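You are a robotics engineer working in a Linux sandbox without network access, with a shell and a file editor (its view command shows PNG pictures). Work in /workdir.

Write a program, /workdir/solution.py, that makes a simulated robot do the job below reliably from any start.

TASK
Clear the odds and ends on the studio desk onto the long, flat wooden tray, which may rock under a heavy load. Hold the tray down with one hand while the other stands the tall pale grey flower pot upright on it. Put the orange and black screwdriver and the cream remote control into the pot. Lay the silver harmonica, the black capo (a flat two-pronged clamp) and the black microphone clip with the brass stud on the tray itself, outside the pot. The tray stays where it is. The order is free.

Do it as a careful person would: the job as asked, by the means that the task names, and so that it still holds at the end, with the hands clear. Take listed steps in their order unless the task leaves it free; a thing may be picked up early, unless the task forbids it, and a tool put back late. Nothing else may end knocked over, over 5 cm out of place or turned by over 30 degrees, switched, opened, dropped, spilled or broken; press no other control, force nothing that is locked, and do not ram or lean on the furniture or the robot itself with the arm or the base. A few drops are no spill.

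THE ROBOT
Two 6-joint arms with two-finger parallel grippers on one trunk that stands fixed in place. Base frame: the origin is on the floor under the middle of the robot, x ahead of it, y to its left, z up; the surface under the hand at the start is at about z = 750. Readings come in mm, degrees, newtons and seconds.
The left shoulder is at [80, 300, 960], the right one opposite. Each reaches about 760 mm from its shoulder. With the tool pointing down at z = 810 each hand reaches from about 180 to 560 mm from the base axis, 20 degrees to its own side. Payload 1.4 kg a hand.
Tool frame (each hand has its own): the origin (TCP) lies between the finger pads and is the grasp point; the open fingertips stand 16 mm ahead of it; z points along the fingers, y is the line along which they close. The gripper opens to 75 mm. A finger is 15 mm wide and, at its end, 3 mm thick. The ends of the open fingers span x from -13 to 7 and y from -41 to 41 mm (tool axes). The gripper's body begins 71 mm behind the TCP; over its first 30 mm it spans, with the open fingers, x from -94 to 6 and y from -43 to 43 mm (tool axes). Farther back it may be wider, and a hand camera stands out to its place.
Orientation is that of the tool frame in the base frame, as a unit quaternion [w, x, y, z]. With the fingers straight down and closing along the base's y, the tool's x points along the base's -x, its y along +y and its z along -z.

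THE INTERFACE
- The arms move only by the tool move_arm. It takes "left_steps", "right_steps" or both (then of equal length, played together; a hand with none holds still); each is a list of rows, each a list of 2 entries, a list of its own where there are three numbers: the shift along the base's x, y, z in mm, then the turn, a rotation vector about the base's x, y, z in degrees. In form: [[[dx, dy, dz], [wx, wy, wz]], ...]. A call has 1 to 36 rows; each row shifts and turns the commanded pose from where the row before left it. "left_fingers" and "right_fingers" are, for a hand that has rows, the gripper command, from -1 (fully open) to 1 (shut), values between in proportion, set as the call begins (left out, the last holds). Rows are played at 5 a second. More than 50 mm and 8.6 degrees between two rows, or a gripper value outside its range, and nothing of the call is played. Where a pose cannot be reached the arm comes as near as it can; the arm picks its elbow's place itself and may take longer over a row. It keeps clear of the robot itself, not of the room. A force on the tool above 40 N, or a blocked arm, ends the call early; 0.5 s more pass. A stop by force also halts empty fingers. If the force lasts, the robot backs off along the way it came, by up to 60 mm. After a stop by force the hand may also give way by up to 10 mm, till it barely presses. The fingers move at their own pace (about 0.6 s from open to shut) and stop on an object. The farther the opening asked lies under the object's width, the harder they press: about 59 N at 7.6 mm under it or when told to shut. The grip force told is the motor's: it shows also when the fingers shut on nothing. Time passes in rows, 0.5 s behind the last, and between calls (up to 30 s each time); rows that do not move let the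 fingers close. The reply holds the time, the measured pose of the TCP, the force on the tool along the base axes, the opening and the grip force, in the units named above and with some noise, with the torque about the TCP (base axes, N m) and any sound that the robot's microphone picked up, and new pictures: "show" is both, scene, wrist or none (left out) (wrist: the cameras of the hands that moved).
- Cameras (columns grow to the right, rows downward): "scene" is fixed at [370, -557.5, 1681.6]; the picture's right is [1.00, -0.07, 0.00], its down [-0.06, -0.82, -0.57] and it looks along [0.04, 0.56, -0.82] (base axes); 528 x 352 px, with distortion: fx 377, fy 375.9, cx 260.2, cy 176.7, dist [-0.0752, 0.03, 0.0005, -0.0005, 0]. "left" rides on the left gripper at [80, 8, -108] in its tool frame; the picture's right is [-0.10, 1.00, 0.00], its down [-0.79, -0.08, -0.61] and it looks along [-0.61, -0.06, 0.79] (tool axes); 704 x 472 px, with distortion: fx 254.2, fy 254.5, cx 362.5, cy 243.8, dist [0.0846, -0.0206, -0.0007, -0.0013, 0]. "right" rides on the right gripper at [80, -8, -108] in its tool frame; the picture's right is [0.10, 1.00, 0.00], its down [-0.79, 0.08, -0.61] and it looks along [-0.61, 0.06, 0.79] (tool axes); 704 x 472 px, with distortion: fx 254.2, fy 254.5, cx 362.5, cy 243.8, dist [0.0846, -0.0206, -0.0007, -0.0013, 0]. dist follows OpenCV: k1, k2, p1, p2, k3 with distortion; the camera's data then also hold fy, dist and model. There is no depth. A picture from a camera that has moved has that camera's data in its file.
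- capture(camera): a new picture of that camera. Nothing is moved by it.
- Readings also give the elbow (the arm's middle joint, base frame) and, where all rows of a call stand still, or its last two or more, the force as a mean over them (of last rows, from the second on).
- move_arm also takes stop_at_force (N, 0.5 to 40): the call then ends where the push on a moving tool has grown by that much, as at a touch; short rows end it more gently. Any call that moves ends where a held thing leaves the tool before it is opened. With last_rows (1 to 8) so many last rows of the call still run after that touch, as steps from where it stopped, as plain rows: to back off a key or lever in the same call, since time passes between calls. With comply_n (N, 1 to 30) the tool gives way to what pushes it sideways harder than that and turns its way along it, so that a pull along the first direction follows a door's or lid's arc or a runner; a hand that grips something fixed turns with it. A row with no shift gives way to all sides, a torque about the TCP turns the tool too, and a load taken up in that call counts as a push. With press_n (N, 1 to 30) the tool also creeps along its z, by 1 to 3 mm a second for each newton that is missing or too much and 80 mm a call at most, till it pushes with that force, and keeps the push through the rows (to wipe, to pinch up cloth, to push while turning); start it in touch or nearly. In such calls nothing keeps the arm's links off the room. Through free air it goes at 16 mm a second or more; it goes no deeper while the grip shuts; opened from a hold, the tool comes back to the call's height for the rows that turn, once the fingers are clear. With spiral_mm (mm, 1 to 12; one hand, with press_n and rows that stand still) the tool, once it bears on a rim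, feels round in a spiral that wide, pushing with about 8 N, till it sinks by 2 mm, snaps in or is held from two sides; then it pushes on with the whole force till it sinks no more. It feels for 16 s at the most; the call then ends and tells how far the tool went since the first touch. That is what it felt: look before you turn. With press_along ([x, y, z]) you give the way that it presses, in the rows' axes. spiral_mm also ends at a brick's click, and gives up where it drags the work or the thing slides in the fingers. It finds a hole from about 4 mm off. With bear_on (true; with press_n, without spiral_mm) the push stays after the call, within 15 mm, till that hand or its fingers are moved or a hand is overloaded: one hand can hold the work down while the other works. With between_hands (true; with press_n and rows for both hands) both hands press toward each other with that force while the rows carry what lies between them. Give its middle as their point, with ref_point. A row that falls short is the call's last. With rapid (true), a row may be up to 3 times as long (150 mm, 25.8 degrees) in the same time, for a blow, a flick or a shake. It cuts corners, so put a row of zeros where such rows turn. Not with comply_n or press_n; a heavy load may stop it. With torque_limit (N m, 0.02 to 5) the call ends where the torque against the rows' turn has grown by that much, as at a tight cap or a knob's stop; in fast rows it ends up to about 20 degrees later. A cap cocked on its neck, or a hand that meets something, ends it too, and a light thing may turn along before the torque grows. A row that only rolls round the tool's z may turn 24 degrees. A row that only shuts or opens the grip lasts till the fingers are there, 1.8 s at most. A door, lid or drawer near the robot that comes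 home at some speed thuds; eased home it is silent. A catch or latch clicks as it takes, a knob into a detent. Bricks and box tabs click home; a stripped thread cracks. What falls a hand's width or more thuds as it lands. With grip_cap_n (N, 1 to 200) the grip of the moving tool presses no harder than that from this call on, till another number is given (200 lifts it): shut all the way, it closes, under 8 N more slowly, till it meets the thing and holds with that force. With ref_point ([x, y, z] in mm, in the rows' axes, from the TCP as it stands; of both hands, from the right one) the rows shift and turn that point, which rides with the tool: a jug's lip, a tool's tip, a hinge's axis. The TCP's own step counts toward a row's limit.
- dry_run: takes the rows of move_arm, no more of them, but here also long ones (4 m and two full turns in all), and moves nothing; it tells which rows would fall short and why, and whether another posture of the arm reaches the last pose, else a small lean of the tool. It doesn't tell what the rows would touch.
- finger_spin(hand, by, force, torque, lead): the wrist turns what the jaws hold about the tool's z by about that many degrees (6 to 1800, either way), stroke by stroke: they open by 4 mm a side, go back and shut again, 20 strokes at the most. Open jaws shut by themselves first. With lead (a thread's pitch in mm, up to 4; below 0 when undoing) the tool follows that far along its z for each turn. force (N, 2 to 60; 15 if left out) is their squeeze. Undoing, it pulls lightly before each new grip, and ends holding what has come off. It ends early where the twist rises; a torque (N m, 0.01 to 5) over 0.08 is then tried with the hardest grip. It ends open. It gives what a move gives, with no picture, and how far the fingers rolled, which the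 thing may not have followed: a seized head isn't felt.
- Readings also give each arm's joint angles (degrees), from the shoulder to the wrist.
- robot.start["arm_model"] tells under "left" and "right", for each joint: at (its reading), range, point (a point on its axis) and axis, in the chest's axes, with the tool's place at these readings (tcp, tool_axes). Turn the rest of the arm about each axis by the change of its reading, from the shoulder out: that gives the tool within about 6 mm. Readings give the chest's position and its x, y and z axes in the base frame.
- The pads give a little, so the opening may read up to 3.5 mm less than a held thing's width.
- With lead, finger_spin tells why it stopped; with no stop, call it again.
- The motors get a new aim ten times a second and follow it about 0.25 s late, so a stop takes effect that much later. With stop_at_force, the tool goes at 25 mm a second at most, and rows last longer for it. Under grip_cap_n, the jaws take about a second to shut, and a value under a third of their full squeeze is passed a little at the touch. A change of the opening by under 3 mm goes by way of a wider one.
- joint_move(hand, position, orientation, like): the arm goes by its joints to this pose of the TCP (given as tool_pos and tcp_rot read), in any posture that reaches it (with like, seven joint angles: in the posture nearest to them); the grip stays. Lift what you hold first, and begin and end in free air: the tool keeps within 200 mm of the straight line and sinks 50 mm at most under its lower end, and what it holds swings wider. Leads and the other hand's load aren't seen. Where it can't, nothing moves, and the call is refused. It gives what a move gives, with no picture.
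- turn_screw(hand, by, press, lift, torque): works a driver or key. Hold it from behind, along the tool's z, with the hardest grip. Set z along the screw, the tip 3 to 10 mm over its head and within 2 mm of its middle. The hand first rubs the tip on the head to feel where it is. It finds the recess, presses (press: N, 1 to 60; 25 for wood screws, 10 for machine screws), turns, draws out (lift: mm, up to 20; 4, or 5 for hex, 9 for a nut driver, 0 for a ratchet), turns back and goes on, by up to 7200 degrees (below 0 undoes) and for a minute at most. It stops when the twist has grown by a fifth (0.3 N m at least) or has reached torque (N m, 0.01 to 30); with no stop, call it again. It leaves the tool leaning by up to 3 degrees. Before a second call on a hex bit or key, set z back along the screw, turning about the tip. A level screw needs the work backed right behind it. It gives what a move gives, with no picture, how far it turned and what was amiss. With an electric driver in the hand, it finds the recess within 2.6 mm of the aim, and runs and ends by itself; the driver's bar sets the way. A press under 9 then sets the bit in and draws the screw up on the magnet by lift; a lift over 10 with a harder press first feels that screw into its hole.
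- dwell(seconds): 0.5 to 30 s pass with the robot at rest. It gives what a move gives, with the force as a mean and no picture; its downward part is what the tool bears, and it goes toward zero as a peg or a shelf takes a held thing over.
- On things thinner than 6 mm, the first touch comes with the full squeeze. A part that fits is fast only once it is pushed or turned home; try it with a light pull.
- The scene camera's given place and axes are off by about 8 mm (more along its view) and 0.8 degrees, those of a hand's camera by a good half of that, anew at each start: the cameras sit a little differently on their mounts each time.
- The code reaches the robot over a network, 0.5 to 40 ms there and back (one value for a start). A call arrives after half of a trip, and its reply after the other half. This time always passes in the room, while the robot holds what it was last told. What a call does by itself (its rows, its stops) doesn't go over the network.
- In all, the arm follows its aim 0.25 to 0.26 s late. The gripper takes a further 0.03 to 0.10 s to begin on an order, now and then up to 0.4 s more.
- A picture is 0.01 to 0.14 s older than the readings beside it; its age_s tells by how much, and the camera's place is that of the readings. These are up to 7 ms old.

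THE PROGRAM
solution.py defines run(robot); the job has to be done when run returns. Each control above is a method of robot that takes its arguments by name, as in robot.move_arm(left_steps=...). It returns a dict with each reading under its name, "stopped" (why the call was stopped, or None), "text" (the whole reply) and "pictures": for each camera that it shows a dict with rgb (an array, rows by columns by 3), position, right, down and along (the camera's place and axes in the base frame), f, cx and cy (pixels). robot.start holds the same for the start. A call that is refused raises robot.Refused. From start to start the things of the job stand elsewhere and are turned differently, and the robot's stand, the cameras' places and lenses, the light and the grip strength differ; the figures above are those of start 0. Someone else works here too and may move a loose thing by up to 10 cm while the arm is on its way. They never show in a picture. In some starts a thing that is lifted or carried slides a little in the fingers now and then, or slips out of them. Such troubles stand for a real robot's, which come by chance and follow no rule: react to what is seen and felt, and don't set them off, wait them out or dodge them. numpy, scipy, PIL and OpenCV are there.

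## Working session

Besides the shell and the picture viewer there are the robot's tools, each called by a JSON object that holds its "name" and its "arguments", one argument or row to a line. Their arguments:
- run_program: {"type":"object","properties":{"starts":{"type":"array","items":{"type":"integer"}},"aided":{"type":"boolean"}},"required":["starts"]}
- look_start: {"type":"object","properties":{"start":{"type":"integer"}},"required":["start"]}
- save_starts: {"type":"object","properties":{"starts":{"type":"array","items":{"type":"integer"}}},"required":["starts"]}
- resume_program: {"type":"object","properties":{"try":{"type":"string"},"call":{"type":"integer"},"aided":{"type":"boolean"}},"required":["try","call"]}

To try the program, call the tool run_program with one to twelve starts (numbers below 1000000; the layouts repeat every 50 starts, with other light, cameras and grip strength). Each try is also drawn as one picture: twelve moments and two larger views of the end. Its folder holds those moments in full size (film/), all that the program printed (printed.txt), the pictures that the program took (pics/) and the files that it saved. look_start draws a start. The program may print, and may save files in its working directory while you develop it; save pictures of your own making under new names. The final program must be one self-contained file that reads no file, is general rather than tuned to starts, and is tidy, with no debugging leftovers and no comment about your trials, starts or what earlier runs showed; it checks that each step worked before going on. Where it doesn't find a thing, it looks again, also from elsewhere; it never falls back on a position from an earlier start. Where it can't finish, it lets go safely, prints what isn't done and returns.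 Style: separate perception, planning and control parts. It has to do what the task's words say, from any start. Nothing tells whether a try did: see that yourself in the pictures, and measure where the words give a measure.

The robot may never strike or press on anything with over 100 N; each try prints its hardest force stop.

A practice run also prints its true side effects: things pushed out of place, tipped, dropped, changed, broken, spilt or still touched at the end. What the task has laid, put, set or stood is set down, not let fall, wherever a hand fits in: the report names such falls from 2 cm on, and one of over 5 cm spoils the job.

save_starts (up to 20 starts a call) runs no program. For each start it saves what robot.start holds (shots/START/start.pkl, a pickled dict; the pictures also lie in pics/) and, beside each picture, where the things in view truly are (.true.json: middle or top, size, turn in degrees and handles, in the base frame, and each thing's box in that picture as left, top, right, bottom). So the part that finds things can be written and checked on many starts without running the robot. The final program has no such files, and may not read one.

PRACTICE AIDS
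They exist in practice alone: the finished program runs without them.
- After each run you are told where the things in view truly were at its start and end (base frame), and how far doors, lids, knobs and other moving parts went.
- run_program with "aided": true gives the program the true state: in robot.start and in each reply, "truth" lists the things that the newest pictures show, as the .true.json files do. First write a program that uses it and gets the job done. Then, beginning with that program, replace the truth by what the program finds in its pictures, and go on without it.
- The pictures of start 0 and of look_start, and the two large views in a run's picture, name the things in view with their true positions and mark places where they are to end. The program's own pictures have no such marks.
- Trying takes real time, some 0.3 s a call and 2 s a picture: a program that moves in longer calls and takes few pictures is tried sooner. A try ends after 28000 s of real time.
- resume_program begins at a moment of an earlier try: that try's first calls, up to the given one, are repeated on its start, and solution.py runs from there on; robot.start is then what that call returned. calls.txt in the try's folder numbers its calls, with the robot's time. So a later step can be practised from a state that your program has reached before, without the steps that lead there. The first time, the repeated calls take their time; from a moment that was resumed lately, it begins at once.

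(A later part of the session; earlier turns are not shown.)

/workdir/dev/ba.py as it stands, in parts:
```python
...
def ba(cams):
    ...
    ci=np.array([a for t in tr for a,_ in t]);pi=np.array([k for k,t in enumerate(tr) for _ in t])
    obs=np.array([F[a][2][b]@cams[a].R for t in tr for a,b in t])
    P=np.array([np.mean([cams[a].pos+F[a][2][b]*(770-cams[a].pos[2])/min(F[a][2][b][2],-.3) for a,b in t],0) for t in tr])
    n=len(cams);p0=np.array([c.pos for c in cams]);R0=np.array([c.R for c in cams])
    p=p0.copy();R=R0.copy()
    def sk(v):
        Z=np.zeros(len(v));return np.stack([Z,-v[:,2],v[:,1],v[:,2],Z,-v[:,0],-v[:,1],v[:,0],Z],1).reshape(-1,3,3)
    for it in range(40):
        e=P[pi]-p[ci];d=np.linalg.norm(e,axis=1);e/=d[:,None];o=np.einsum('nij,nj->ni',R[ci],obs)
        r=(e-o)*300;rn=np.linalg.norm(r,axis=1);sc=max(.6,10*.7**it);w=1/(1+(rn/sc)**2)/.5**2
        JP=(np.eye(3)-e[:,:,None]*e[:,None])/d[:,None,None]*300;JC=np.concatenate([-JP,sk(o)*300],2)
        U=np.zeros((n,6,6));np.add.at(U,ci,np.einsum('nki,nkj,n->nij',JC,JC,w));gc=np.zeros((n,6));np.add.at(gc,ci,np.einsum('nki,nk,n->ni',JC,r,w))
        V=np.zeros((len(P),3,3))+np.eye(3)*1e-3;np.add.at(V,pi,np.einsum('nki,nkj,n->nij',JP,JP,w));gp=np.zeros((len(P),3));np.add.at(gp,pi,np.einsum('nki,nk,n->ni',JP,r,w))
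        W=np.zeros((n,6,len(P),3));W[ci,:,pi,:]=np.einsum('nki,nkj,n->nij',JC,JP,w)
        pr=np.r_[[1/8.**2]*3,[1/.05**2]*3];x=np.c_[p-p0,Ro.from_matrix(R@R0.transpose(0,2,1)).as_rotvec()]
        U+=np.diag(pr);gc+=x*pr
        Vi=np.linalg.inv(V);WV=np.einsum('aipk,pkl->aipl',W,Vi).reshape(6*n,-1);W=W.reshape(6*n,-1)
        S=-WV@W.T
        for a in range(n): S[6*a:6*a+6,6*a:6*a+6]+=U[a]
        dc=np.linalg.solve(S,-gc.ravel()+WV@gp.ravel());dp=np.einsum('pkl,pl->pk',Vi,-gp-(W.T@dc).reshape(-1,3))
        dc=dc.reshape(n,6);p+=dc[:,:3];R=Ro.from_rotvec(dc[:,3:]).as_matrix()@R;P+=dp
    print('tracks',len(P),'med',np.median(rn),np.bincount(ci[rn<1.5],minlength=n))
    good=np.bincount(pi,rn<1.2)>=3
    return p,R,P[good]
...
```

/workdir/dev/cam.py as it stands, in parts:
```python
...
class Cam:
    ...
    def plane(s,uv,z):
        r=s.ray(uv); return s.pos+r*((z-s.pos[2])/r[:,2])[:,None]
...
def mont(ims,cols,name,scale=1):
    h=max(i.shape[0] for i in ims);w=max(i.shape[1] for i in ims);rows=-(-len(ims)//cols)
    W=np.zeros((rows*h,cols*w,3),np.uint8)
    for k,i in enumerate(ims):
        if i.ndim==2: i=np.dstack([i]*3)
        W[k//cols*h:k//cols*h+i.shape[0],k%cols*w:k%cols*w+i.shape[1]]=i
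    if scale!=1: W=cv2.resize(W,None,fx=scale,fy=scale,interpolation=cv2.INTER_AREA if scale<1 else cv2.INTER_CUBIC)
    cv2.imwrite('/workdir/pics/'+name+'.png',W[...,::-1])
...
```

```bash
mkdir -p /workdir/src; cd /workdir; cat > src/a_base.py <<'E'
"""Clear the studio desk onto the wooden tray.

The file has five parts: the shapes of the robot and the things, calibration,
perception, planning and control.  Lengths are in mm and angles in degrees.
"""
import itertools
from dataclasses import dataclass, field

import cv2
import numpy as np
from scipy import ndimage
from scipy.optimize import least_squares
from scipy.sparse import coo_matrix
from scipy.sparse.csgraph import connected_components
from scipy.spatial.transform import Rotation

# =============================================================================
# Geometry
# =============================================================================

HANDS = ("left", "right")
SIDE = {"left": 1, "right": -1}
UP = np.array([0.0, 0.0, 1.0])
TOOL_DOWN = np.diag([-1.0, 1.0, -1.0])
DESK_Z = 750.0
FULL_OPENING = 75.0


def turn(vector):
    """Rotation matrix (or matrices) of a rotation vector."""
    return Rotation.from_rotvec(np.radians(vector)).as_matrix()


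def turn_vector(matrix):
    return np.degrees(Rotation.from_matrix(matrix).as_rotvec())


def unit(vector):
    return vector / np.maximum(np.linalg.norm(vector, axis=-1, keepdims=True), 1e-9)


def lattice(*axes):
    """All combinations of the given values, one per row."""
    return np.stack(np.meshgrid(*axes, indexing="ij"), -1).reshape(-1, len(axes)).astype(float)


class Pose:
    """A position p with an orientation R."""

    def __init__(self, p=(0, 0, 0), R=np.eye(3)):
        self.p, self.R = np.array(p, float), np.array(R, float)

    def __matmul__(self, other):
        return Pose(self.p + self.R @ other.p, self.R @ other.R)

    def inverse(self):
        return Pose(-self.R.T @ self.p, self.R.T)

    def apply(self, points):
        return np.asarray(points, float) @ self.R.T + self.p

    def local(self, points):
        return (np.asarray(points, float) - self.p) @ self.R

    def shifted(self, shift):
        return Pose(self.p + shift, self.R)

    def toward(self, other, share):
        spin = turn_vector(other.R @ self.R.T)
        return Pose(self.p + share * (other.p - self.p), turn(share * spin) @ self.R)

    def gap(self, other):
        """Distance and angle to another pose."""
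        return np.linalg.norm(other.p - self.p), np.linalg.norm(turn_vector(other.R @ self.R.T))

    @property
    def yaw(self):
        return np.degrees(np.arctan2(self.R[1, 0], self.R[0, 0]))


def flat_pose(x, y, z, yaw):
    return Pose((x, y, z), turn(yaw * UP))


def tool_pose(p, yaw=0.0, lean_x=0.0, lean_y=0.0):
    """The tool pointing down, turned by yaw, then leant about the base's x and y."""
    return Pose(p, turn([lean_x, lean_y, 0]) @ turn(yaw * UP) @ TOOL_DOWN)


class Chain:
    """Kinematics of one arm, for many postures at once."""

    JOINTS = [0, 1, 3, 4, 5, 6]

    def __init__(self, start, hand):
        model = start["arm_model"][hand]
        chest = Pose(start["chest position"], np.transpose(start["chest axes"]))
        self.home = np.array(model["at"])[self.JOINTS]
        self.limits = np.array(model["range"])[self.JOINTS]
        self.points = chest.apply(np.array(model["point"])[self.JOINTS])
        self.axes = unit(np.array(model["axis"])[self.JOINTS] @ chest.R.T)
        self.tool = chest @ Pose(model["tcp"], turn(turn_vector(np.transpose(model["tool_axes"]))))

    def forward(self, angles):
        """Tool positions and orientations, and each joint's point and axis."""
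        angles = np.atleast_2d(angles)
        R = np.tile(np.eye(3), (len(angles), 1, 1))
        shift = np.zeros((len(angles), 3))
        points, axes = [], []
        for point, axis, change in zip(self.points, self.axes, (angles - self.home).T):
            points.append(R @ point + shift)
            axes.append(R @ axis)
            R = R @ turn(change[:, None] * axis)
            shift = points[-1] - R @ point
        return R @ self.tool.p + shift, R @ self.tool.R, np.stack(points, 1), np.stack(axes, 1)

    def pose(self, angles):
        p, R, _, _ = self.forward(angles)
        return Pose(p[0], R[0])

    def solve(self, p, R, margin=(4, 4, 14, 4, 6, 4)):
        """Joint angles for tool poses, and whether each is reached inside the margins."""
        angles = np.tile(self.home, (len(p), 1))
        low, high = self.limits[:, 0] + margin, self.limits[:, 1] - margin
        for _ in range(16):
            at, facing, points, axes = self.forward(angles)
            error = np.hstack([p - at, 200 * np.radians(turn_vector(R @ facing.transpose(0, 2, 1)))])
            J = np.concatenate([np.cross(axes, at[:, None] - points), 200 * axes], 2)
            step = np.degrees(np.linalg.solve(J @ J.transpose(0, 2, 1) + 60 * np.eye(6),
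                                              J @ error[..., None]))[..., 0]
            step /= np.maximum(1, np.abs(step).max(1, keepdims=True) / 25)
            angles = np.clip(angles + step, low, high)
        return angles, np.linalg.norm(error, axis=1) < 1


def read_pose(reply, hand):
    w, x, y, z = reply[hand + "_tcp_rot"]
    return Pose(reply[hand + "_tool_pos"], Rotation.from_quat([x, y, z, w]).as_matrix())


def read_angles(reply, hand):
    return np.array(reply[hand + "_joint angles"])[Chain.JOINTS]


class View:
    """A picture of a hand camera, with the readings that came with it."""

    def __init__(self, reply, hand):
        picture = reply["pictures"][hand]
        self.hand = hand
        self.rgb = np.ascontiguousarray(picture["rgb"], np.uint8)
        self.lens = np.array([[picture["f"], 0, picture["cx"]],
                              [0, picture.get("fy", picture["f"]), picture["cy"]], [0, 0, 1.0]])
        self.dist = np.array(picture.get("dist", np.zeros(5)), float)
        self.angles = read_angles(reply, hand)
        self.reading = read_pose(reply, hand)
        self.opening = reply[hand + "_width"]
        self.camera = None      # true pose: x to the right, y down, z along the view
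        self.clear = None       # pixels that the gripper does not cover

    def project(self, points, camera=None):
        """Pixels of points; far outside the picture for points out of view."""
        q = (camera or self.camera).local(points)
        x, y = np.moveaxis(q[..., :2] / np.maximum(q[..., 2:], 1e-3), -1, 0)
        k1, k2, p1, p2, k3 = self.dist
        r2 = np.minimum(x * x + y * y, 3.0)
        gain = 1 + r2 * (k1 + r2 * (k2 + r2 * k3))
        bent = np.stack([x * gain + 2 * p1 * x * y + p2 * (r2 + 2 * x * x),
                         y * gain + 2 * p2 * x * y + p1 * (r2 + 2 * y * y)], -1)
        pixels = bent * np.diag(self.lens)[:2] + self.lens[:2, 2]
        pixels[(r2 >= 3.0) | (q[..., 2] < 1)] = -999
        return pixels

    def bearings(self, pixels):
        """Unit rays of pixels in the camera's axes."""
        flat = cv2.undistortPointsIter(np.reshape(pixels, (-1, 1, 2)).astype(float), self.lens,
                                       self.dist, None, None, (3, 30, 1e-6)).reshape(-1, 2)
        return unit(np.c_[flat, np.ones(len(flat))])

    def on_level(self, pixels, z):
        """Where the rays of pixels meet a level plane."""
        rays = self.bearings(pixels) @ self.camera.R.T
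        return self.camera.p + rays * (z - self.camera.p[2]) / np.minimum(rays[:, 2:], -0.05)


def sample(image, pixels):
    """Values of an image at any array of pixels; zero outside it."""
    flat = pixels.reshape(-1, 2).astype(np.float32)
    padded = np.vstack([flat, np.zeros((-len(flat) % 1024, 2), np.float32)]).reshape(-1, 1024, 2)
    values = cv2.remap(image, padded, None, cv2.INTER_LINEAR)
    return values.reshape((-1,) + image.shape[2:])[:len(flat)].reshape(pixels.shape[:-1] + image.shape[2:])


class Grid:
    """Square cells over a part of the desk: rows along x, columns along y."""

    def __init__(self, low, high, cell):
        self.low, self.cell = np.array(low, float), cell
        self.xy = np.stack(np.meshgrid(np.arange(low[0], high[0], cell), np.arange(low[1], high[1], cell),
                                       indexing="ij"), -1).astype(float)
        self.shape = self.xy.shape[:2]

    def points(self, z):
        return np.dstack([self.xy, np.broadcast_to(z, self.shape)])

    def lookup(self, values, points):
        cells = np.rint((points[..., :2] - self.low) / self.cell).astype(int)
        return values[np.clip(cells[..., 0], 0, self.shape[0] - 1), np.clip(cells[..., 1], 0, self.shape[1] - 1)]


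WORK_AREA = ((240, -640), (780, 640))

E
cat > src/b_calib.py <<'E'

# =============================================================================
# Calibration: where the cameras and the fingers truly are
# =============================================================================

# Outline of a finger as its camera sees it (tool axes, y counted from the pad),
# from the outer root over the tip down the back edge; then the carriage's edge.
FINGER_OUTLINE = np.array([[10.8, 20.8, -58.9], [8.1, 23.3, -54.3], [6.9, 7.1, -12.1], [6.9, 2.3, 14.9],
                           [5.3, 0.2, 16.3], [-6.4, -0.3, 14.1], [-39.5, 1.2, -24.2],
                           [9.3, -12.8, -64.8], [9.3, -31.5, -64.7]])
FINGER_EDGES = [(0, 1, 4), (1, 2, 12), (2, 3, 6), (3, 4, 2), (4, 5, 4), (5, 6, 12)]
CARRIAGE_EDGE = (7, 8, 6)
MOUNT_SPREAD = np.array([4, 4, 4, 0.3, 0.3, 0.3])


def nominal_mount(hand):
    """The camera's pose in the tool frame as built."""
    s = SIDE[hand]
    axes = [[-0.0976 * s, 0.9952, 0], [-0.7872, -0.0772 * s, -0.6118], [-0.6089, -0.0597 * s, 0.7910]]
    return Pose([79.8, 7.7 * s, -108], turn(turn_vector(np.transpose(axes))))


def nudged(pose, change):
    return Pose(pose.p + change[:3], turn(change[3:]) @ pose.R)


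def outline_pixels(view, camera, points, tangents):
    """Pixels of outline points and the picture normals there."""
    pixels = view.project(points, camera)
    along = unit(view.project(points + 0.01 * tangents, camera) - pixels)
    return pixels, np.stack([along[..., 1], -along[..., 0]], -1)


def finger_outline(view):
    points, tangents = [], []
    for side in (-1, 1):
        for a, b, count in FINGER_EDGES + [CARRIAGE_EDGE] * (side == SIDE[view.hand]):
            run = FINGER_OUTLINE[b] - FINGER_OUTLINE[a]
            shares = (np.arange(count)[:, None] + 0.5) / count * 0.8 + 0.1
            points.append((FINGER_OUTLINE[a] + shares * run + [0, view.opening / 2, 0]) * [1, side, 1])
            tangents.append(np.tile(-side * run * [1, side, 1], (count, 1)))
    return np.vstack(points), np.vstack(tangents)


def fit_mount(views):
    """The camera's pose on the hand, from the outline of the dark open fingers in its pictures."""
    view, nominal = views[0], nominal_mount(views[0].hand)
    light = np.mean([np.sqrt(v.rgb.max(2).astype(np.float32)) for v in views], 0)
    points, tangents = finger_outline(view)
    shifts = lattice(*[np.arange(-14, 14.1, 1)] * 3)
    pixels, normals = outline_pixels(view, nominal, points - shifts[:, None], tangents)
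    contrast = sample(light, pixels + 2.5 * normals) - sample(light, pixels - 2.5 * normals)
    change = np.r_[shifts[np.clip(contrast, -1, 2).mean(1).argmax()], 0, 0, 0]
    offsets = np.arange(-4, 4.1, 0.2)
    for _ in range(3):
        pixels, normals = outline_pixels(view, nudged(nominal, change), points, tangents)
        across = pixels[:, None] + offsets[:, None] * normals[:, None]
        rise = sample(light, across + normals[:, None]) ** 2 - sample(light, across - normals[:, None]) ** 2
        edge = across[np.arange(len(points)), rise.argmax(1)]

        def misfit(x):
            off = ((view.project(points, nudged(nominal, x)) - edge) * normals).sum(1)
            return np.r_[off[rise.max(1) > 6] / 0.7, x / MOUNT_SPREAD]

        change = least_squares(misfit, change, loss="soft_l1").x
    return nudged(nominal, change)


def uncovered_pixels(view, mount):
    """Mask of the picture without the fingers and the gripper's body."""
    covered = np.zeros(view.rgb.shape[:2], np.uint8)
    finger = np.vstack([FINGER_OUTLINE[:7], [[-75, 1, -66], [-40, 23, -72], [9, 23, -68]]])
    body = lattice([-90, 10], [-43, -20, 0, 20, 43], [-64, -80, -105])
    outlines = [view.project((finger + [0, view.opening / 2, 0]) * [1, side, 1], mount) for side in (-1, 1)]
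    corners = view.project(body, mount)
    corners = corners[corners[:, 0] > -900]
    corners = np.vstack([corners, corners + [0, 300]])
    outlines.append(cv2.convexHull(corners.astype(np.float32)))
    for outline in outlines:
        cv2.fillPoly(covered, [np.rint(outline).astype(np.int32)], 1)
    covered[:3] = 1
    return 1 - cv2.dilate(covered, np.ones((7, 7), np.uint8)).astype(np.float32)


class ArmModel:
    """Turns an arm's readings into true poses: joint offsets, sag under its own weight, camera mount."""

    # Spread of the unknowns: six joint offsets, four compliances (degrees per N m), the mount.
    SPREAD = np.array([1, 1, 1, 2.5, 2.5, 2.5, 0.06, 0.1, 0.4, 0.4, 0.5, 0.5, 0.5, 0.2, 0.2, 0.2])
    PLAY = np.array([0.12, 0.12, 0.12, 0.2, 0.2, 0.2])

    def __init__(self, start, hand):
        self.chain = Chain(start, hand)
        self.finger_mount = nominal_mount(hand)
        self.errors = np.zeros(len(self.SPREAD))

    @property
    def mount(self):
        return nudged(self.finger_mount, self.errors[10:])

    def bending(self, angles):
        """Matrix from the offsets and compliances to the error of each joint."""
        p, R, points, axes = (part[0] for part in self.chain.forward(angles))
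        centres = np.array([points[0], points[1:3].mean(0), points[2:4].mean(0), points[4], points[5],
                            p + R @ [-44, 0, -90]])
        weights = -np.outer([0, 14, 10, 4.5, 4, 5], UP) / 1000
        torques = [axes[j] @ np.cross(centres[j:] - points[j], weights[j:]).sum(0) for j in range(6)]
        return np.hstack([np.eye(6), np.diag(torques)[:, 1:5]])

    def true_pose(self, reading, angles, play=0.0):
        true_angles = angles + self.bending(angles) @ self.errors[:10] + play
        return self.chain.pose(true_angles) @ self.chain.pose(angles).inverse() @ reading

    def readings_for(self, poses):
        """What the motors read when the tool truly is at each of these poses."""
        angles, _ = self.chain.solve(np.array([t.p for t in poses]), np.array([t.R for t in poses]), 0)
        return [self.chain.pose(q - self.bending(q) @ self.errors[:10]) @ self.chain.pose(q).inverse() @ t
                for q, t in zip(angles, poses)]

    def camera_slopes(self, view):
        """How the camera's place and turn (radians) change with the errors and with the joints' play."""
        _, R, points, axes = (part[0] for part in self.chain.forward(view.angles))
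        joints = np.radians(np.vstack([np.cross(axes, view.camera.p - points).T, axes.T]))
        mount = np.block([[R, np.zeros((3, 3))], [np.zeros((3, 3)), np.radians(R)]])
        return np.hstack([joints @ self.bending(view.angles), mount]), joints


def desk_features(view):
    """SIFT features of the picture as seen from straight above: pixels and descriptors."""
    height = view.camera.p[2] - DESK_Z
    reach = 1.9 * height
    grid = Grid(np.maximum(view.camera.p[:2] - reach, (150, -750)),
                np.minimum(view.camera.p[:2] + reach, (880, 750)), np.clip(height / 380, 0.5, 0.9))
    pixels = view.project(grid.points(DESK_Z + 15)).astype(np.float32)
    grey = sample(cv2.cvtColor(view.rgb, cv2.COLOR_RGB2GRAY), pixels)
    mask = cv2.erode((sample(view.clear, pixels) > 0.99).astype(np.uint8), np.ones((13, 13), np.uint8))
    sift = cv2.SIFT_create(nfeatures=2500, contrastThreshold=0.015, edgeThreshold=6)
    spots = {k.pt: cv2.KeyPoint(*k.pt, k.size, 0, k.response, k.octave)
             for k in sift.detect(grey, mask) if k.size * grid.cell < 14}
    spots, descriptors = sift.compute(grey, list(spots.values()))
    if not spots:
        return np.zeros((0, 2)), np.zeros((0, 128), np.float32)
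    return (sample(pixels, np.array([k.pt for k in spots])),
            np.sqrt(descriptors / np.maximum(descriptors.sum(1, keepdims=True), 1)))


def match_features(a, b):
    """Index pairs of the features that two views share."""
    (pixels_a, marks_a), (pixels_b, marks_b) = a.features, b.features
    if min(len(pixels_a), len(pixels_b)) < 10:
        return np.zeros((0, 2), int)
    unlike = np.sqrt(np.maximum(2 - 2 * marks_a @ marks_b.T, 0))
    at_a, at_b = a.on_level(pixels_a, DESK_Z + 15), b.on_level(pixels_b, DESK_Z + 15)
    unlike[np.hypot(at_a[:, :1] - at_b[:, 0], at_a[:, 1:2] - at_b[:, 1]) > 80] = 0.8
    best = unlike.argmin(1)
    first, second = np.partition(unlike, 1, axis=1)[:, :2].T
    good = np.flatnonzero((first < 0.75 * second) & (first < 0.42)
                          & (unlike.argmin(0)[best] == np.arange(len(best))))
    return np.c_[good, best[good]]


class Calibration:
    """Finds both arms' errors by a bundle adjustment over the survey pictures."""

    def __init__(self, start):
        self.arms = {hand: ArmModel(start, hand) for hand in HANDS}

    def place(self, view, play=0.0):
        arm = self.arms[view.hand]
        view.camera = arm.true_pose(view.reading, view.angles, play) @ arm.mount

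    def view(self, reply, hand):
        view = View(reply, hand)
        self.place(view)
        view.clear = uncovered_pixels(view, self.arms[hand].mount)
        return view

    def fit(self, views):
        """Returns the number of sightings that agree with the result, for the worse hand."""
        for hand, arm in self.arms.items():
            arm.finger_mount = fit_mount([v for v in views if v.hand == hand])
        for view in views:
            self.place(view)
            view.clear = uncovered_pixels(view, self.arms[view.hand].mount)
        for _ in range(2):
            for view in views:
                view.features = desk_features(view)
            agreeing = self.adjust(views, *self.tracks(views))
        return min(sum(n for n, v in zip(agreeing, views) if v.hand == hand) for hand in HANDS)

    @staticmethod
    def tracks(views):
        """Features seen in three views or more: view, point, pixel of each sighting."""
        first = np.cumsum([0] + [len(v.features[0]) for v in views])
        links = np.vstack([match_features(views[i], views[j]) + [first[i], first[j]]
                           for i, j in itertools.combinations(range(len(views)), 2)])
        _, track = connected_components(coo_matrix((np.ones(len(links)), links.T), (first[-1],) * 2), False)
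        seen_in = np.repeat(np.arange(len(views)), np.diff(first))
        counts = coo_matrix((np.ones(len(track)), (track, seen_in))).toarray()
        keep = ((counts.sum(1) >= 3) & (counts.max(1) == 1))[track]
        pixels = np.vstack([v.features[0] for v in views])
        return seen_in[keep], np.unique(track[keep], return_inverse=True)[1], pixels[keep]

    def adjust(self, views, seen_in, track, pixels):
        """Gauss-Newton over the arms' errors, each view's joint play and the features' places."""
        count, size = len(views), len(ArmModel.SPREAD)
        bearings, points = np.zeros((len(track), 3)), np.zeros((track.max() + 1, 3))
        for i in np.unique(seen_in):
            bearings[seen_in == i] = views[i].bearings(pixels[seen_in == i])
            points[track[seen_in == i]] = views[i].on_level(pixels[seen_in == i], DESK_Z + 15)
        x = np.concatenate([self.arms[hand].errors for hand in HANDS] + [np.zeros(6 * count)])
        prior = np.r_[ArmModel.SPREAD, ArmModel.SPREAD, np.tile(ArmModel.PLAY, count)] ** -2.0
        for tolerance in np.maximum(12 * 0.7 ** np.arange(22), 0.6):
            slopes = np.zeros((count, 6, len(x)))
            for i, view in enumerate(views):
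                own = slice(size * HANDS.index(view.hand), size * (HANDS.index(view.hand) + 1))
                play = slice(2 * size + 6 * i, 2 * size + 6 * i + 6)
                self.arms[view.hand].errors = x[own]
                self.place(view, x[play])
                slopes[i, :, own], slopes[i, :, play] = self.arms[view.hand].camera_slopes(view)
            rays = np.einsum("nij,nj->ni", np.array([v.camera.R for v in views])[seen_in], bearings)
            offsets = points[track] - np.array([v.camera.p for v in views])[seen_in]
            toward, distance = unit(offsets), np.linalg.norm(offsets, axis=1)
            miss = 300 * np.linalg.norm(toward - rays, axis=1)
            weight = (300 / 0.7 / np.sqrt(1 + (miss / tolerance) ** 2))[:, None, None]
            by_point = weight * (np.eye(3) - toward[:, :, None] * toward[:, None]) / distance[:, None, None]
            by_camera = np.concatenate([-by_point, weight * np.cross(np.eye(3), rays[:, None])], 2)
            terms = np.concatenate([by_camera, by_point, weight * (toward - rays)[..., None]], 2)
            products = np.zeros((count, len(points), 10, 10))
            products[seen_in, track] = terms.transpose(0, 2, 1) @ terms
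            per_view, per_point = products.sum(1), products.sum(0)
            spread = np.linalg.inv(per_point[:, 6:9, 6:9] + 1e-3 * np.eye(3))
            coupling = np.einsum("vcx,vpck->xpk", slopes, products[:, :, :6, 6:9], optimize=True)
            carried = np.einsum("xpk,pkl->xpl", coupling, spread).reshape(len(x), -1)
            normal = (np.einsum("vcx,vcd,vdy->xy", slopes, per_view[:, :6, :6], slopes, optimize=True)
                      - carried @ coupling.reshape(len(x), -1).T + np.diag(prior))
            slope = (np.einsum("vcx,vc->x", slopes, per_view[:, :6, 9])
                     - carried @ per_point[:, 6:9, 9].ravel() + prior * x)
            step = -np.linalg.solve(normal, slope)
            x = x + step
            points -= np.einsum("pkl,pl->pk", spread, per_point[:, 6:9, 9] + np.tensordot(step, coupling, 1))
        self.dbg = (x, points, np.bincount(track, miss < 1), np.linalg.inv(normal), miss)  #DBG
        return np.bincount(seen_in[miss < 1], minlength=count)

E
cat > dev/lib.py <<'E'
import glob,pickle,sys,time
import numpy as np, cv2
np.set_printoptions(precision=2,suppress=True,linewidth=200)
sys.path.insert(0,'/workdir'); sys.path.insert(0,'/workdir/dev')
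src=''.join(open(f).read() for f in sorted(glob.glob('/workdir/src/*.py')))
import os
if not os.path.exists('/workdir/dev/sol.py') or open('/workdir/dev/sol.py').read()!=src: open('/workdir/dev/sol.py','w').write(src)
from sol import *
import sol
from cam import mont
def drawbox(im,v,t,col=(0,255,0)):
    P0=flat_pose(*t['centre'],t['yaw']);h=np.array(t['size'])/2
    for ax in range(3):
        for a in (-1,1):
            for b in (-1,1):
                P=np.zeros((40,3));P[:,ax]=np.linspace(-1,1,40);P[:,(ax+1)%3]=a;P[:,(ax+2)%3]=b
                uv=v.project(P0.apply(P*h)); uv=uv[uv[:,0]>-900]
                if len(uv)>1: cv2.polylines(im,[np.int32(uv*16)],False,col,1,cv2.LINE_AA,4)
E
cat > dev/c1.py <<'E'
from lib import *
for run in sys.argv[1:]:
    L=pickle.load(open(run+'/log.pkl','rb'));C=Calibration(L[0][1])
    vs=[C.view(l,h) for t,l in L if t in('start','survey') or '003' in run for h in l['pictures'] if h!='scene']
    t=time.time();print(run,C.fit(vs),time.time()-t)
    x,P,n,cov,miss=C.dbg
    print(x[:32].reshape(2,-1),np.sqrt(np.diag(cov))[:16],'play',x[32:].reshape(-1,6).std(0),np.median(miss),len(P),sep='\n')
    print([len(v.features[0]) for v in vs],np.bincount(C.tracks(vs)[0]))
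    T={t['name']:t for t in L[0][1]['truth']}
    r=T['remote control'];q=flat_pose(*r['centre'],r['yaw']).local(P);k=(abs(q[:,0])<14)&(abs(q[:,1])<48)&(n>=4);print('remote',q[k].round(1).tolist())
    pickle.dump((C,vs),open(run+'/cal.pkl','wb'))
E
python3 dev/c1.py runs/004_start{4,9,8}
```

```text
runs/004_start4 324 15.541063785552979
[[ 0.68 -0.01  0.12  0.37 -0.24 -2.03  0.03  0.02  0.14 -0.02  0.11  0.1  -0.02  0.22 -0.09 -0.02]
 [ 0.37  0.43  0.32  2.07  2.23 -1.71  0.02  0.03  0.23  0.05  0.09  0.01 -0.01  0.16  0.17 -0.02]]
[0.21 0.53 0.66 0.51 0.22 0.29 0.04 0.09 0.27 0.4  0.47 0.45 0.49 0.15 0.14 0.19]
play
[0.07 0.03 0.02 0.08 0.09 0.07]
0.28096266526914737
261
[463, 644, 519, 803, 517, 663, 474, 475, 180, 277, 262, 666, 479, 771] [ 84  70  78 105  80  79  65  58  24  50  29  58  65 111]
remote [[-6.2, 25.6, -0.3]]
runs/004_start9 363 16.161192655563354
[[-1.21  0.67 -0.19  1.46 -3.11  0.18  0.01 -0.01  0.31  0.04 -0.03  0.07 -0.05 -0.11  0.15 -0.03]
 [ 0.11 -0.04 -0.06  0.79 -0.58 -3.91  0.02  0.03  0.31 -0.01  0.2  -0.05 -0.13 -0.15 -0.14 -0.02]]
[0.19 0.5  0.61 0.46 0.21 0.27 0.04 0.09 0.27 0.4  0.45 0.44 0.49 0.14 0.13 0.18]
play
[0.07 0.03 0.03 0.08 0.06 0.07]
0.23619659733006998
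337
[444, 641, 573, 808, 724, 741, 566, 612, 480, 402, 430, 788, 651, 663] [ 62 104  85 129 118 100  56 126  57  86  44  88  56 129]
remote [[1.2, 28.5, 7.6]]
runs/004_start8 441 16.936638832092285
[[ 0.78  0.26 -0.28 -3.04 -0.55 -5.61  0.02 -0.01  0.14  0.04  0.07 -0.07 -0.02 -0.11  0.19  0.06]
 [-0.92  0.5  -0.07 -0.87 -0.7  -1.74  0.02 -0.01  0.1   0.03  0.16  0.08 -0.05  0.11  0.09 -0.04]]
[0.18 0.5  0.62 0.46 0.21 0.28 0.04 0.09 0.27 0.4  0.46 0.44 0.49 0.14 0.13 0.18]
play
[0.06 0.03 0.02 0.05 0.11 0.07]
0.25764370947730264
354
[570, 694, 743, 826, 1156, 670, 734, 521, 665, 256, 625, 596, 959, 701] [ 77  96  89 123 148  96  86 102  73  60  59  95  69 115]
remote [[-9.4, -25.1, -1.3]]
```

```bash
cd /workdir; cat > dev/c2.py <<'E'
from lib import *
ims=[]
for run in sys.argv[1:]:
    L=pickle.load(open(run+'/log.pkl','rb'));C,vs=pickle.load(open(run+'/cal.pkl','rb'))
    T={t['name']:t for t in L[0][1]['truth']}
    l=L[26][1];tp=C.arms['left'].true_pose(read_pose(l,'left'),read_angles(l,'left'));print(tp.apply([[6,0,16],[-6.4,0,14.5]])[:,2])
    for i in (8,16,19):
        l=L[i][1];T.update({t['name']:t for t in l['truth']})
        for h in l['pictures']:
            v=C.view(l,h);im=v.rgb.copy()
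            for n in ['keyboard tray','harmonica','remote control','capo']: drawbox(im,v,T[n])
            im[v.clear<.5,2]=120
            ims.append(im)
mont(ims,3,'a')
E
python3 dev/c2.py runs/004_start{4,9,8}
```

```text
[756.04 759.48]
[755.65 758.62]
[753.77 758.02]
```

View /workdir/pics/a.png

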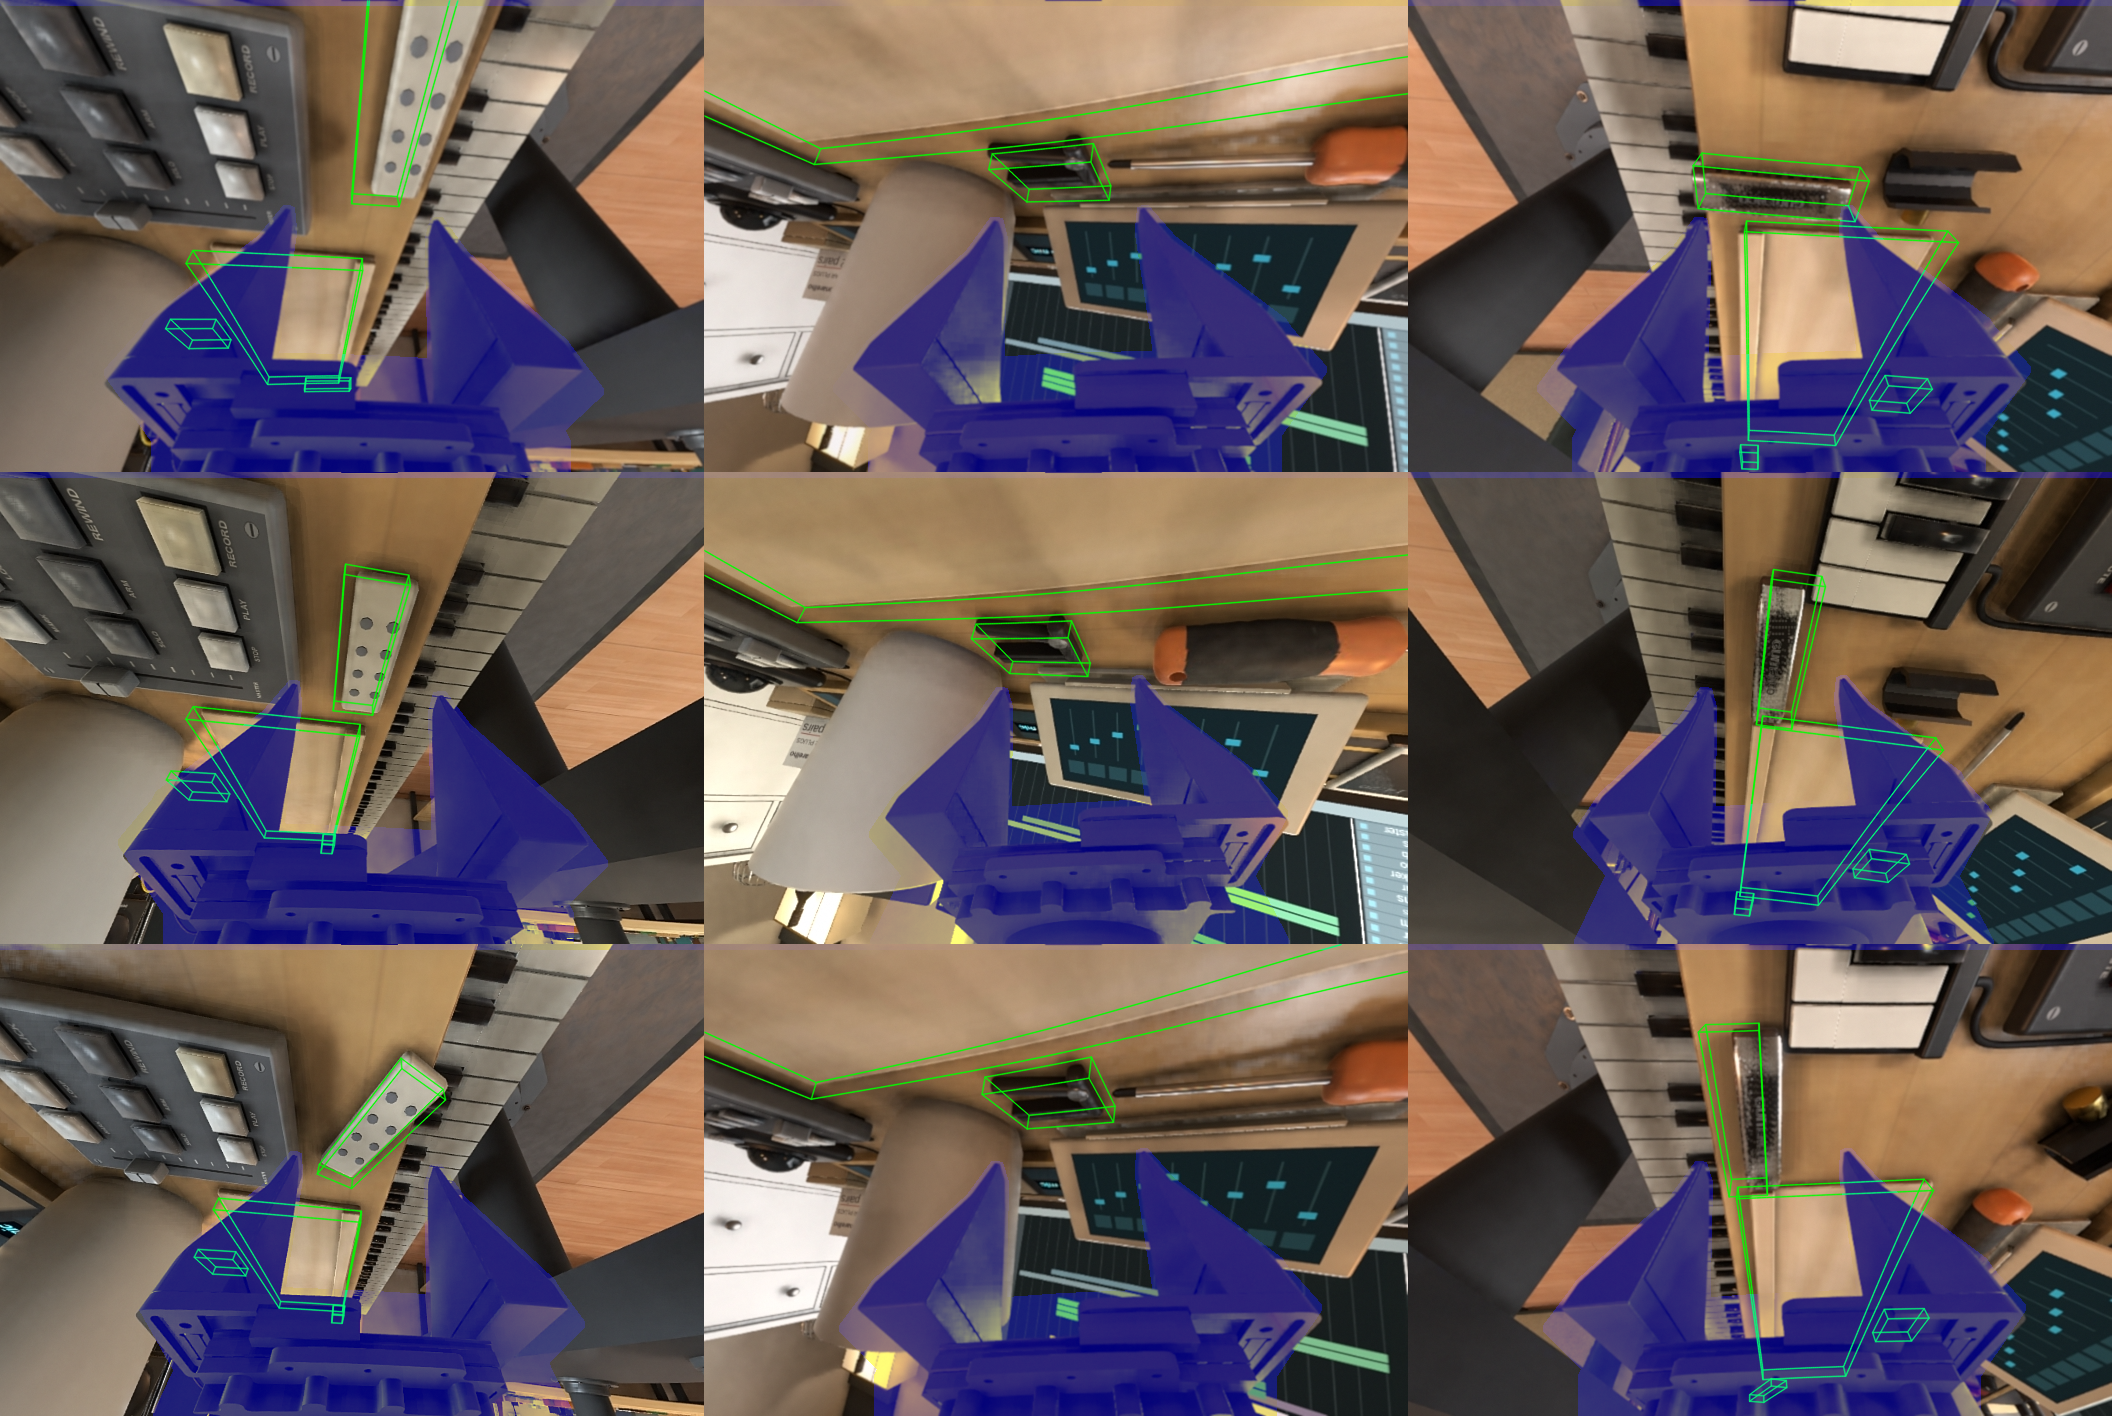

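```bash
cd /workdir; cat > dev/c3.py <<'E'
from lib import *
ArmModel.PLAY=np.array([.3,.3,.3,1,1.5,1.5])
for run in sys.argv[1:]:
    L=pickle.load(open(run+'/log.pkl','rb'));C=Calibration(L[0][1])
    I=[(i,h) for i,(t,l) in enumerate(L) for h in l['pictures'] if h!='scene' and l[h+'_width']>70]
    vs=[C.view(L[i][1],h) for i,h in I]
    print(run,C.fit(vs))
    x,P,n,cov,miss=C.dbg;cnt=np.bincount(C.tracks(vs)[0],minlength=len(vs))
    print(x[:32].reshape(2,-1),np.median(miss))
    for h in HANDS:
      for k,((i,hh),v) in enumerate(zip(I,vs)):
        if hh==h:
            a=C.arms[h];B=a.bending(v.angles);dq=v.angles-read_angles(L[max(i-1,0)][1],h)
            print(h[0],f'{i:2d} {cnt[k]:3d}',' '.join(f'{e:5.1f}' for e in B@a.errors[:10]+x[32+6*k:38+6*k]),'| dq',' '.join(f'{e:4.0f}' for e in dq),'| t4,5 %5.2f %5.2f'%(B[3,8],B[4,9]),'yz %5.2f'%v.reading.R[2,1])
E
python3 dev/c3.py runs/004_start8 > /tmp/o1 & python3 dev/c3.py runs/004_start4 >/tmp/o2; wait; cat /tmp/o1 /tmp/o2
```

```text
runs/004_start8 518
[[ 0.75 -0.24 -0.17 -2.96 -0.5  -5.12  0.02 -0.01  0.   -0.    0.03  0.04  0.03 -0.   -0.01  0.02]
 [-0.89  0.22 -0.64 -0.59 -0.43 -2.11  0.01 -0.02  0.07 -0.02 -0.03  0.15 -0.03  0.1  -0.01 -0.06]] 0.28721390300420696
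l  0 101   0.8  -0.2  -0.2  -3.0  -0.7  -5.4 | dq    0    0    0    0    0    0 | t4,5  0.15 -0.01 yz  0.01
l  1 133   0.8  -0.2  -0.2  -3.0  -0.6  -5.3 | dq   -2   -8   -7   15   -0   -1 | t4,5  0.15 -0.00 yz  0.01
l  2 104   0.7  -0.3  -0.3  -3.0  -0.5  -5.5 | dq   -2    2   -8   -4  -11  -52 | t4,5  0.42  0.09 yz  0.02
l  3 111   0.6  -0.2  -0.3  -2.7  -0.5  -5.3 | dq    6   11  -15  -11   11   55 | t4,5  0.79 -0.01 yz  0.00
l  4  57   0.8  -0.1  -0.2  -3.2  -0.1  -5.1 | dq   18    3   -4   -1   -1   -6 | t4,5  0.85  0.00 yz  0.03
l  5  93   0.9  -0.1  -0.2  -3.0  -0.8  -5.4 | dq   -2   -4    7   10    5   66 | t4,5  0.55 -0.04 yz -0.18
l  6 114   0.9  -0.1  -0.2  -3.2  -0.4  -5.1 | dq    7   -5    8    5   -1  -36 | t4,5  0.37 -0.03 yz -0.00
l 16   6   0.7  -0.1  -0.2  -3.0   0.3  -4.6 | dq   10   31   -6  -57    0   -1 | t4,5  1.11 -0.03 yz -0.22
l 17  16   0.8  -0.1  -0.2  -2.7  -0.9  -5.7 | dq  -24   -9   18    8  -19   70 | t4,5  0.76  0.12 yz -0.38
l 18  39   0.7  -0.0  -0.2  -2.7  -0.6  -5.4 | dq   -2    6  -20   13   19  -85 | t4,5  0.78 -0.03 yz -0.01
l 19  18   0.8  -0.1  -0.2  -3.3  -0.8  -5.0 | dq   10  -25   44    5   -4  -69 | t4,5  0.17  0.00 yz -0.01
l 20  40   0.6  -0.0  -0.2  -3.1  -0.6  -5.3 | dq    5   13  -27    4    4   84 | t4,5  0.42 -0.03 yz -0.01
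r  0  93  -1.0   0.3  -0.8  -0.5  -0.5  -2.1 | dq    0    0    0    0    0    0 | t4,5  0.18 -0.01 yz -0.01
r  1 123  -1.0   0.4  -0.7  -0.9  -0.6  -2.1 | dq   -2   -8   -8   17   -0   -1 | t4,5  0.15 -0.00 yz -0.01
r  2 141  -0.9   0.4  -0.8  -0.3  -0.2  -1.8 | dq   27    5  -12   -2    3   27 | t4,5  0.38 -0.03 yz  0.01
r  3  87  -0.8   0.3  -0.8  -0.4  -0.6  -2.2 | dq   -8    5   -7   -4    1   36 | t4,5  0.55 -0.04 yz  0.18
r  4  77  -1.0   0.3  -0.7  -0.4  -0.0  -2.2 | dq    2    6   -8  -10   -4  -66 | t4,5  0.85  0.00 yz -0.03
r  5  53  -0.8   0.4  -0.7  -0.6  -0.5  -1.9 | dq  -18   -2    5    0    1    6 | t4,5  0.80 -0.01 yz -0.00
r  6  86  -0.8   0.2  -0.7  -0.7  -0.4  -1.9 | dq   -6  -10   14   11  -11  -54 | t4,5  0.42  0.09 yz -0.02
r  8  30  -0.9   0.2  -0.8  -0.5  -0.9  -2.2 | dq  -15    3   21  -19  -14 -105 | t4,5  0.06  0.13 yz -0.00
r  9  58  -0.9   0.4  -0.7  -1.2  -1.1  -2.3 | dq    0   18  -31   22   -3   81 | t4,5 -0.21  0.15 yz  0.37
r 11  17  -0.9   0.3  -0.8  -0.4   0.3  -3.2 | dq   10   10    4  -27    8    9 | t4,5  0.56 -0.16 yz -0.39
runs/004_start4 338
[[ 1.02  0.16  0.03 -0.17 -0.38 -1.85  0.    0.    0.06 -0.    0.    0.05 -0.02  0.02 -0.02 -0.  ]
 [ 0.16 -0.12  0.28  2.36  2.38 -1.58  0.01  0.01  0.05 -0.01  0.2   0.15  0.08  0.12  0.02 -0.07]] 0.3172042411444551
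l  0  82   1.0   0.1  -0.0  -0.3  -0.6  -2.0 | dq    0    0    0    0    0    0 | t4,5  0.19 -0.00 yz  0.01
l  1 107   1.2   0.2   0.0  -0.5  -0.5  -2.0 | dq   -2   -8   -8   17   -0   -1 | t4,5  0.15 -0.00 yz  0.00
l  2  74   1.1   0.3   0.1  -0.1  -0.7  -2.1 | dq   -2    2   -8   -4  -10  -52 | t4,5  0.42  0.09 yz  0.02
l  3  57   1.0   0.1   0.0   0.0  -0.6  -2.0 | dq    6   11  -15  -11   11   55 | t4,5  0.80 -0.00 yz -0.01
l  4  51   1.0   0.1  -0.0   0.1  -0.2  -1.9 | dq   18    3   -4   -1   -1   -6 | t4,5  0.86  0.00 yz  0.02
l  5  64   1.1   0.1  -0.0  -0.1  -0.2  -2.2 | dq   -2   -4    7   11    5   66 | t4,5  0.54 -0.04 yz -0.17
l  6 116   1.1   0.2  -0.0  -0.4  -0.1  -1.9 | dq    8   -5    7    4   -1  -36 | t4,5  0.37 -0.03 yz -0.00
l 16   5   1.0   0.2   0.1   0.0  -0.3  -1.1 | dq   -2   29   -3  -59   -7  -11 | t4,5  1.12  0.02 yz -0.22
l 17  12   1.1   0.2   0.1   0.1  -0.5  -2.3 | dq  -24    1   -4   22  -16   67 | t4,5  0.70  0.16 yz -0.40
l 18  21   1.0   0.2   0.0  -0.2  -0.6  -1.8 | dq    0  -17   25  -11   19  -82 | t4,5  0.78  0.00 yz -0.01
l 19   8   1.0   0.2   0.1  -0.0  -0.1  -1.5 | dq    8   -1    3   23    0  -72 | t4,5  0.16  0.00 yz -0.01
l 20  25   1.0   0.2   0.0  -0.2  -0.3  -2.0 | dq    5   -1   -2   -6    2   84 | t4,5  0.41 -0.02 yz  0.00
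r  0  89  -0.1  -0.2   0.3   2.5   2.4  -1.5 | dq    0    0    0    0    0    0 | t4,5  0.19  0.00 yz  0.01
r  1  83   0.1  -0.1   0.2   2.3   2.3  -1.5 | dq   -1   -8   -8   17    0   -1 | t4,5  0.15  0.00 yz  0.00
r  2  68   0.3   0.1   0.3   2.5   2.7  -1.1 | dq   27    5  -12   -2    3   27 | t4,5  0.38 -0.03 yz  0.01
r  3  62   0.2  -0.1   0.3   2.6   2.4  -1.6 | dq   -7    6   -8   -4    1   37 | t4,5  0.55 -0.04 yz  0.18
r  4  21   0.1   0.0   0.4   2.6   3.0  -1.6 | dq    2    6   -8  -10   -4  -66 | t4,5  0.84  0.00 yz -0.03
r  5  38   0.1  -0.0   0.3   2.5   2.3  -1.7 | dq  -17   -3    6   -1    1    6 | t4,5  0.79 -0.01 yz -0.00
r  6  71   0.2  -0.1   0.4   2.2   2.5  -1.4 | dq   -6  -10   13   12  -11  -54 | t4,5  0.42  0.09 yz -0.02
r  8  20   0.0  -0.1   0.3   2.4   2.7  -1.8 | dq    8   11    8  -20  -14  -81 | t4,5  0.22  0.13 yz -0.00
r  9  28   0.8   0.2   0.4   2.2   1.5  -2.4 | dq  -10   10  -12   11  -14  147 | t4,5 -0.03  0.25 yz  0.10
r 11  20  -0.1   0.1   0.4   2.4   2.7  -1.8 | dq   24   11   -2  -24    6   23 | t4,5  0.54 -0.05 yz  0.00
```

```bash
cd /workdir; cat > dev/c4.py <<'E'
from lib import *
run='runs/004_start8'
L=pickle.load(open(run+'/log.pkl','rb'));C,vs=pickle.load(open(run+'/cal.pkl','rb'))
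T={t['name']:t for t in L[0][1]['truth']}
g=Grid((330,50),(660,380),.7);ims=[]
for i in (0,1,2,6,17,18,19,20):
    v=C.view(L[i][1],'left');im=sample(v.rgb,v.project(g.points(762))).copy()
    for n in ['keyboard tray','harmonica','microphone clip','cross screwdriver']:
        t=T[n];P=flat_pose(*t['centre'],t['yaw']).apply(np.array([[1,1,0],[1,-1,0],[-1,-1,0],[-1,1,0]])*t['size']/2)
        cv2.polylines(im,[np.int32((P[:,:2]-g.low)[:,::-1]/g.cell*16)],True,(0,255,0),1,cv2.LINE_AA,4)
    ims.append(im)
    a=C.arms['left'];print(i,v.reading.p,a.chain.pose(v.angles).p-v.reading.p,turn_vector(a.chain.pose(v.angles).R@v.reading.R.T),v.camera.p,L[i][1]['pictures']['left']['position'])
mont(ims,4,'a')
E
python3 dev/c4.py
```

```text
0 [393.2 300.4 892.8] [-0.17 -0.41 -0.32] [ 0.03  0.09 -0.04] [328.1  314.42 988.38] [ 315.6  307.8 1001.8]
1 [369.6 309.8 970. ] [-0.2   0.05 -0.28] [0.02 0.1  0.1 ] [ 304.66  324.01 1065.84] [ 291.8  316.5 1079.1]
2 [437.5 330.1 985.3] [-0.09 -0.06  0.17] [0.03 0.06 0.01] [ 399.26  410.82 1063.35] [ 376.   412.7 1071.5]
6 [393.4 131.2 983. ] [ 0.11  0.15 -0.5 ] [ 0.1  -0.    0.01] [ 310.3   141.51 1067.43] [ 299.6  138.5 1078.2]
17 [561.2 110.8 821.3] [-0.02  0.03  0.07] [ 0.06 -0.   -0.08] [496.04  68.13 925.22] [501.7  72.3 935.4]
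18 [586.9 211.9 821.5] [ 0.13 -0.52  0.17] [-0.09 -0.04  0.02] [484.55 222.54 878.34] [470.4 219.6 887.2]
19 [387.5 220.9 814.4] [-0.25 -0.05 -0.12] [ 0.04 -0.01  0.05] [400.51 291.27 911.16] [381.4 301.9 921.7]
20 [451.1 112.  830. ] [-0.19 -0.15 -0.36] [-0.05 -0.01 -0.  ] [364.63 122.94 910.89] [354.2 121.  922.5]
```

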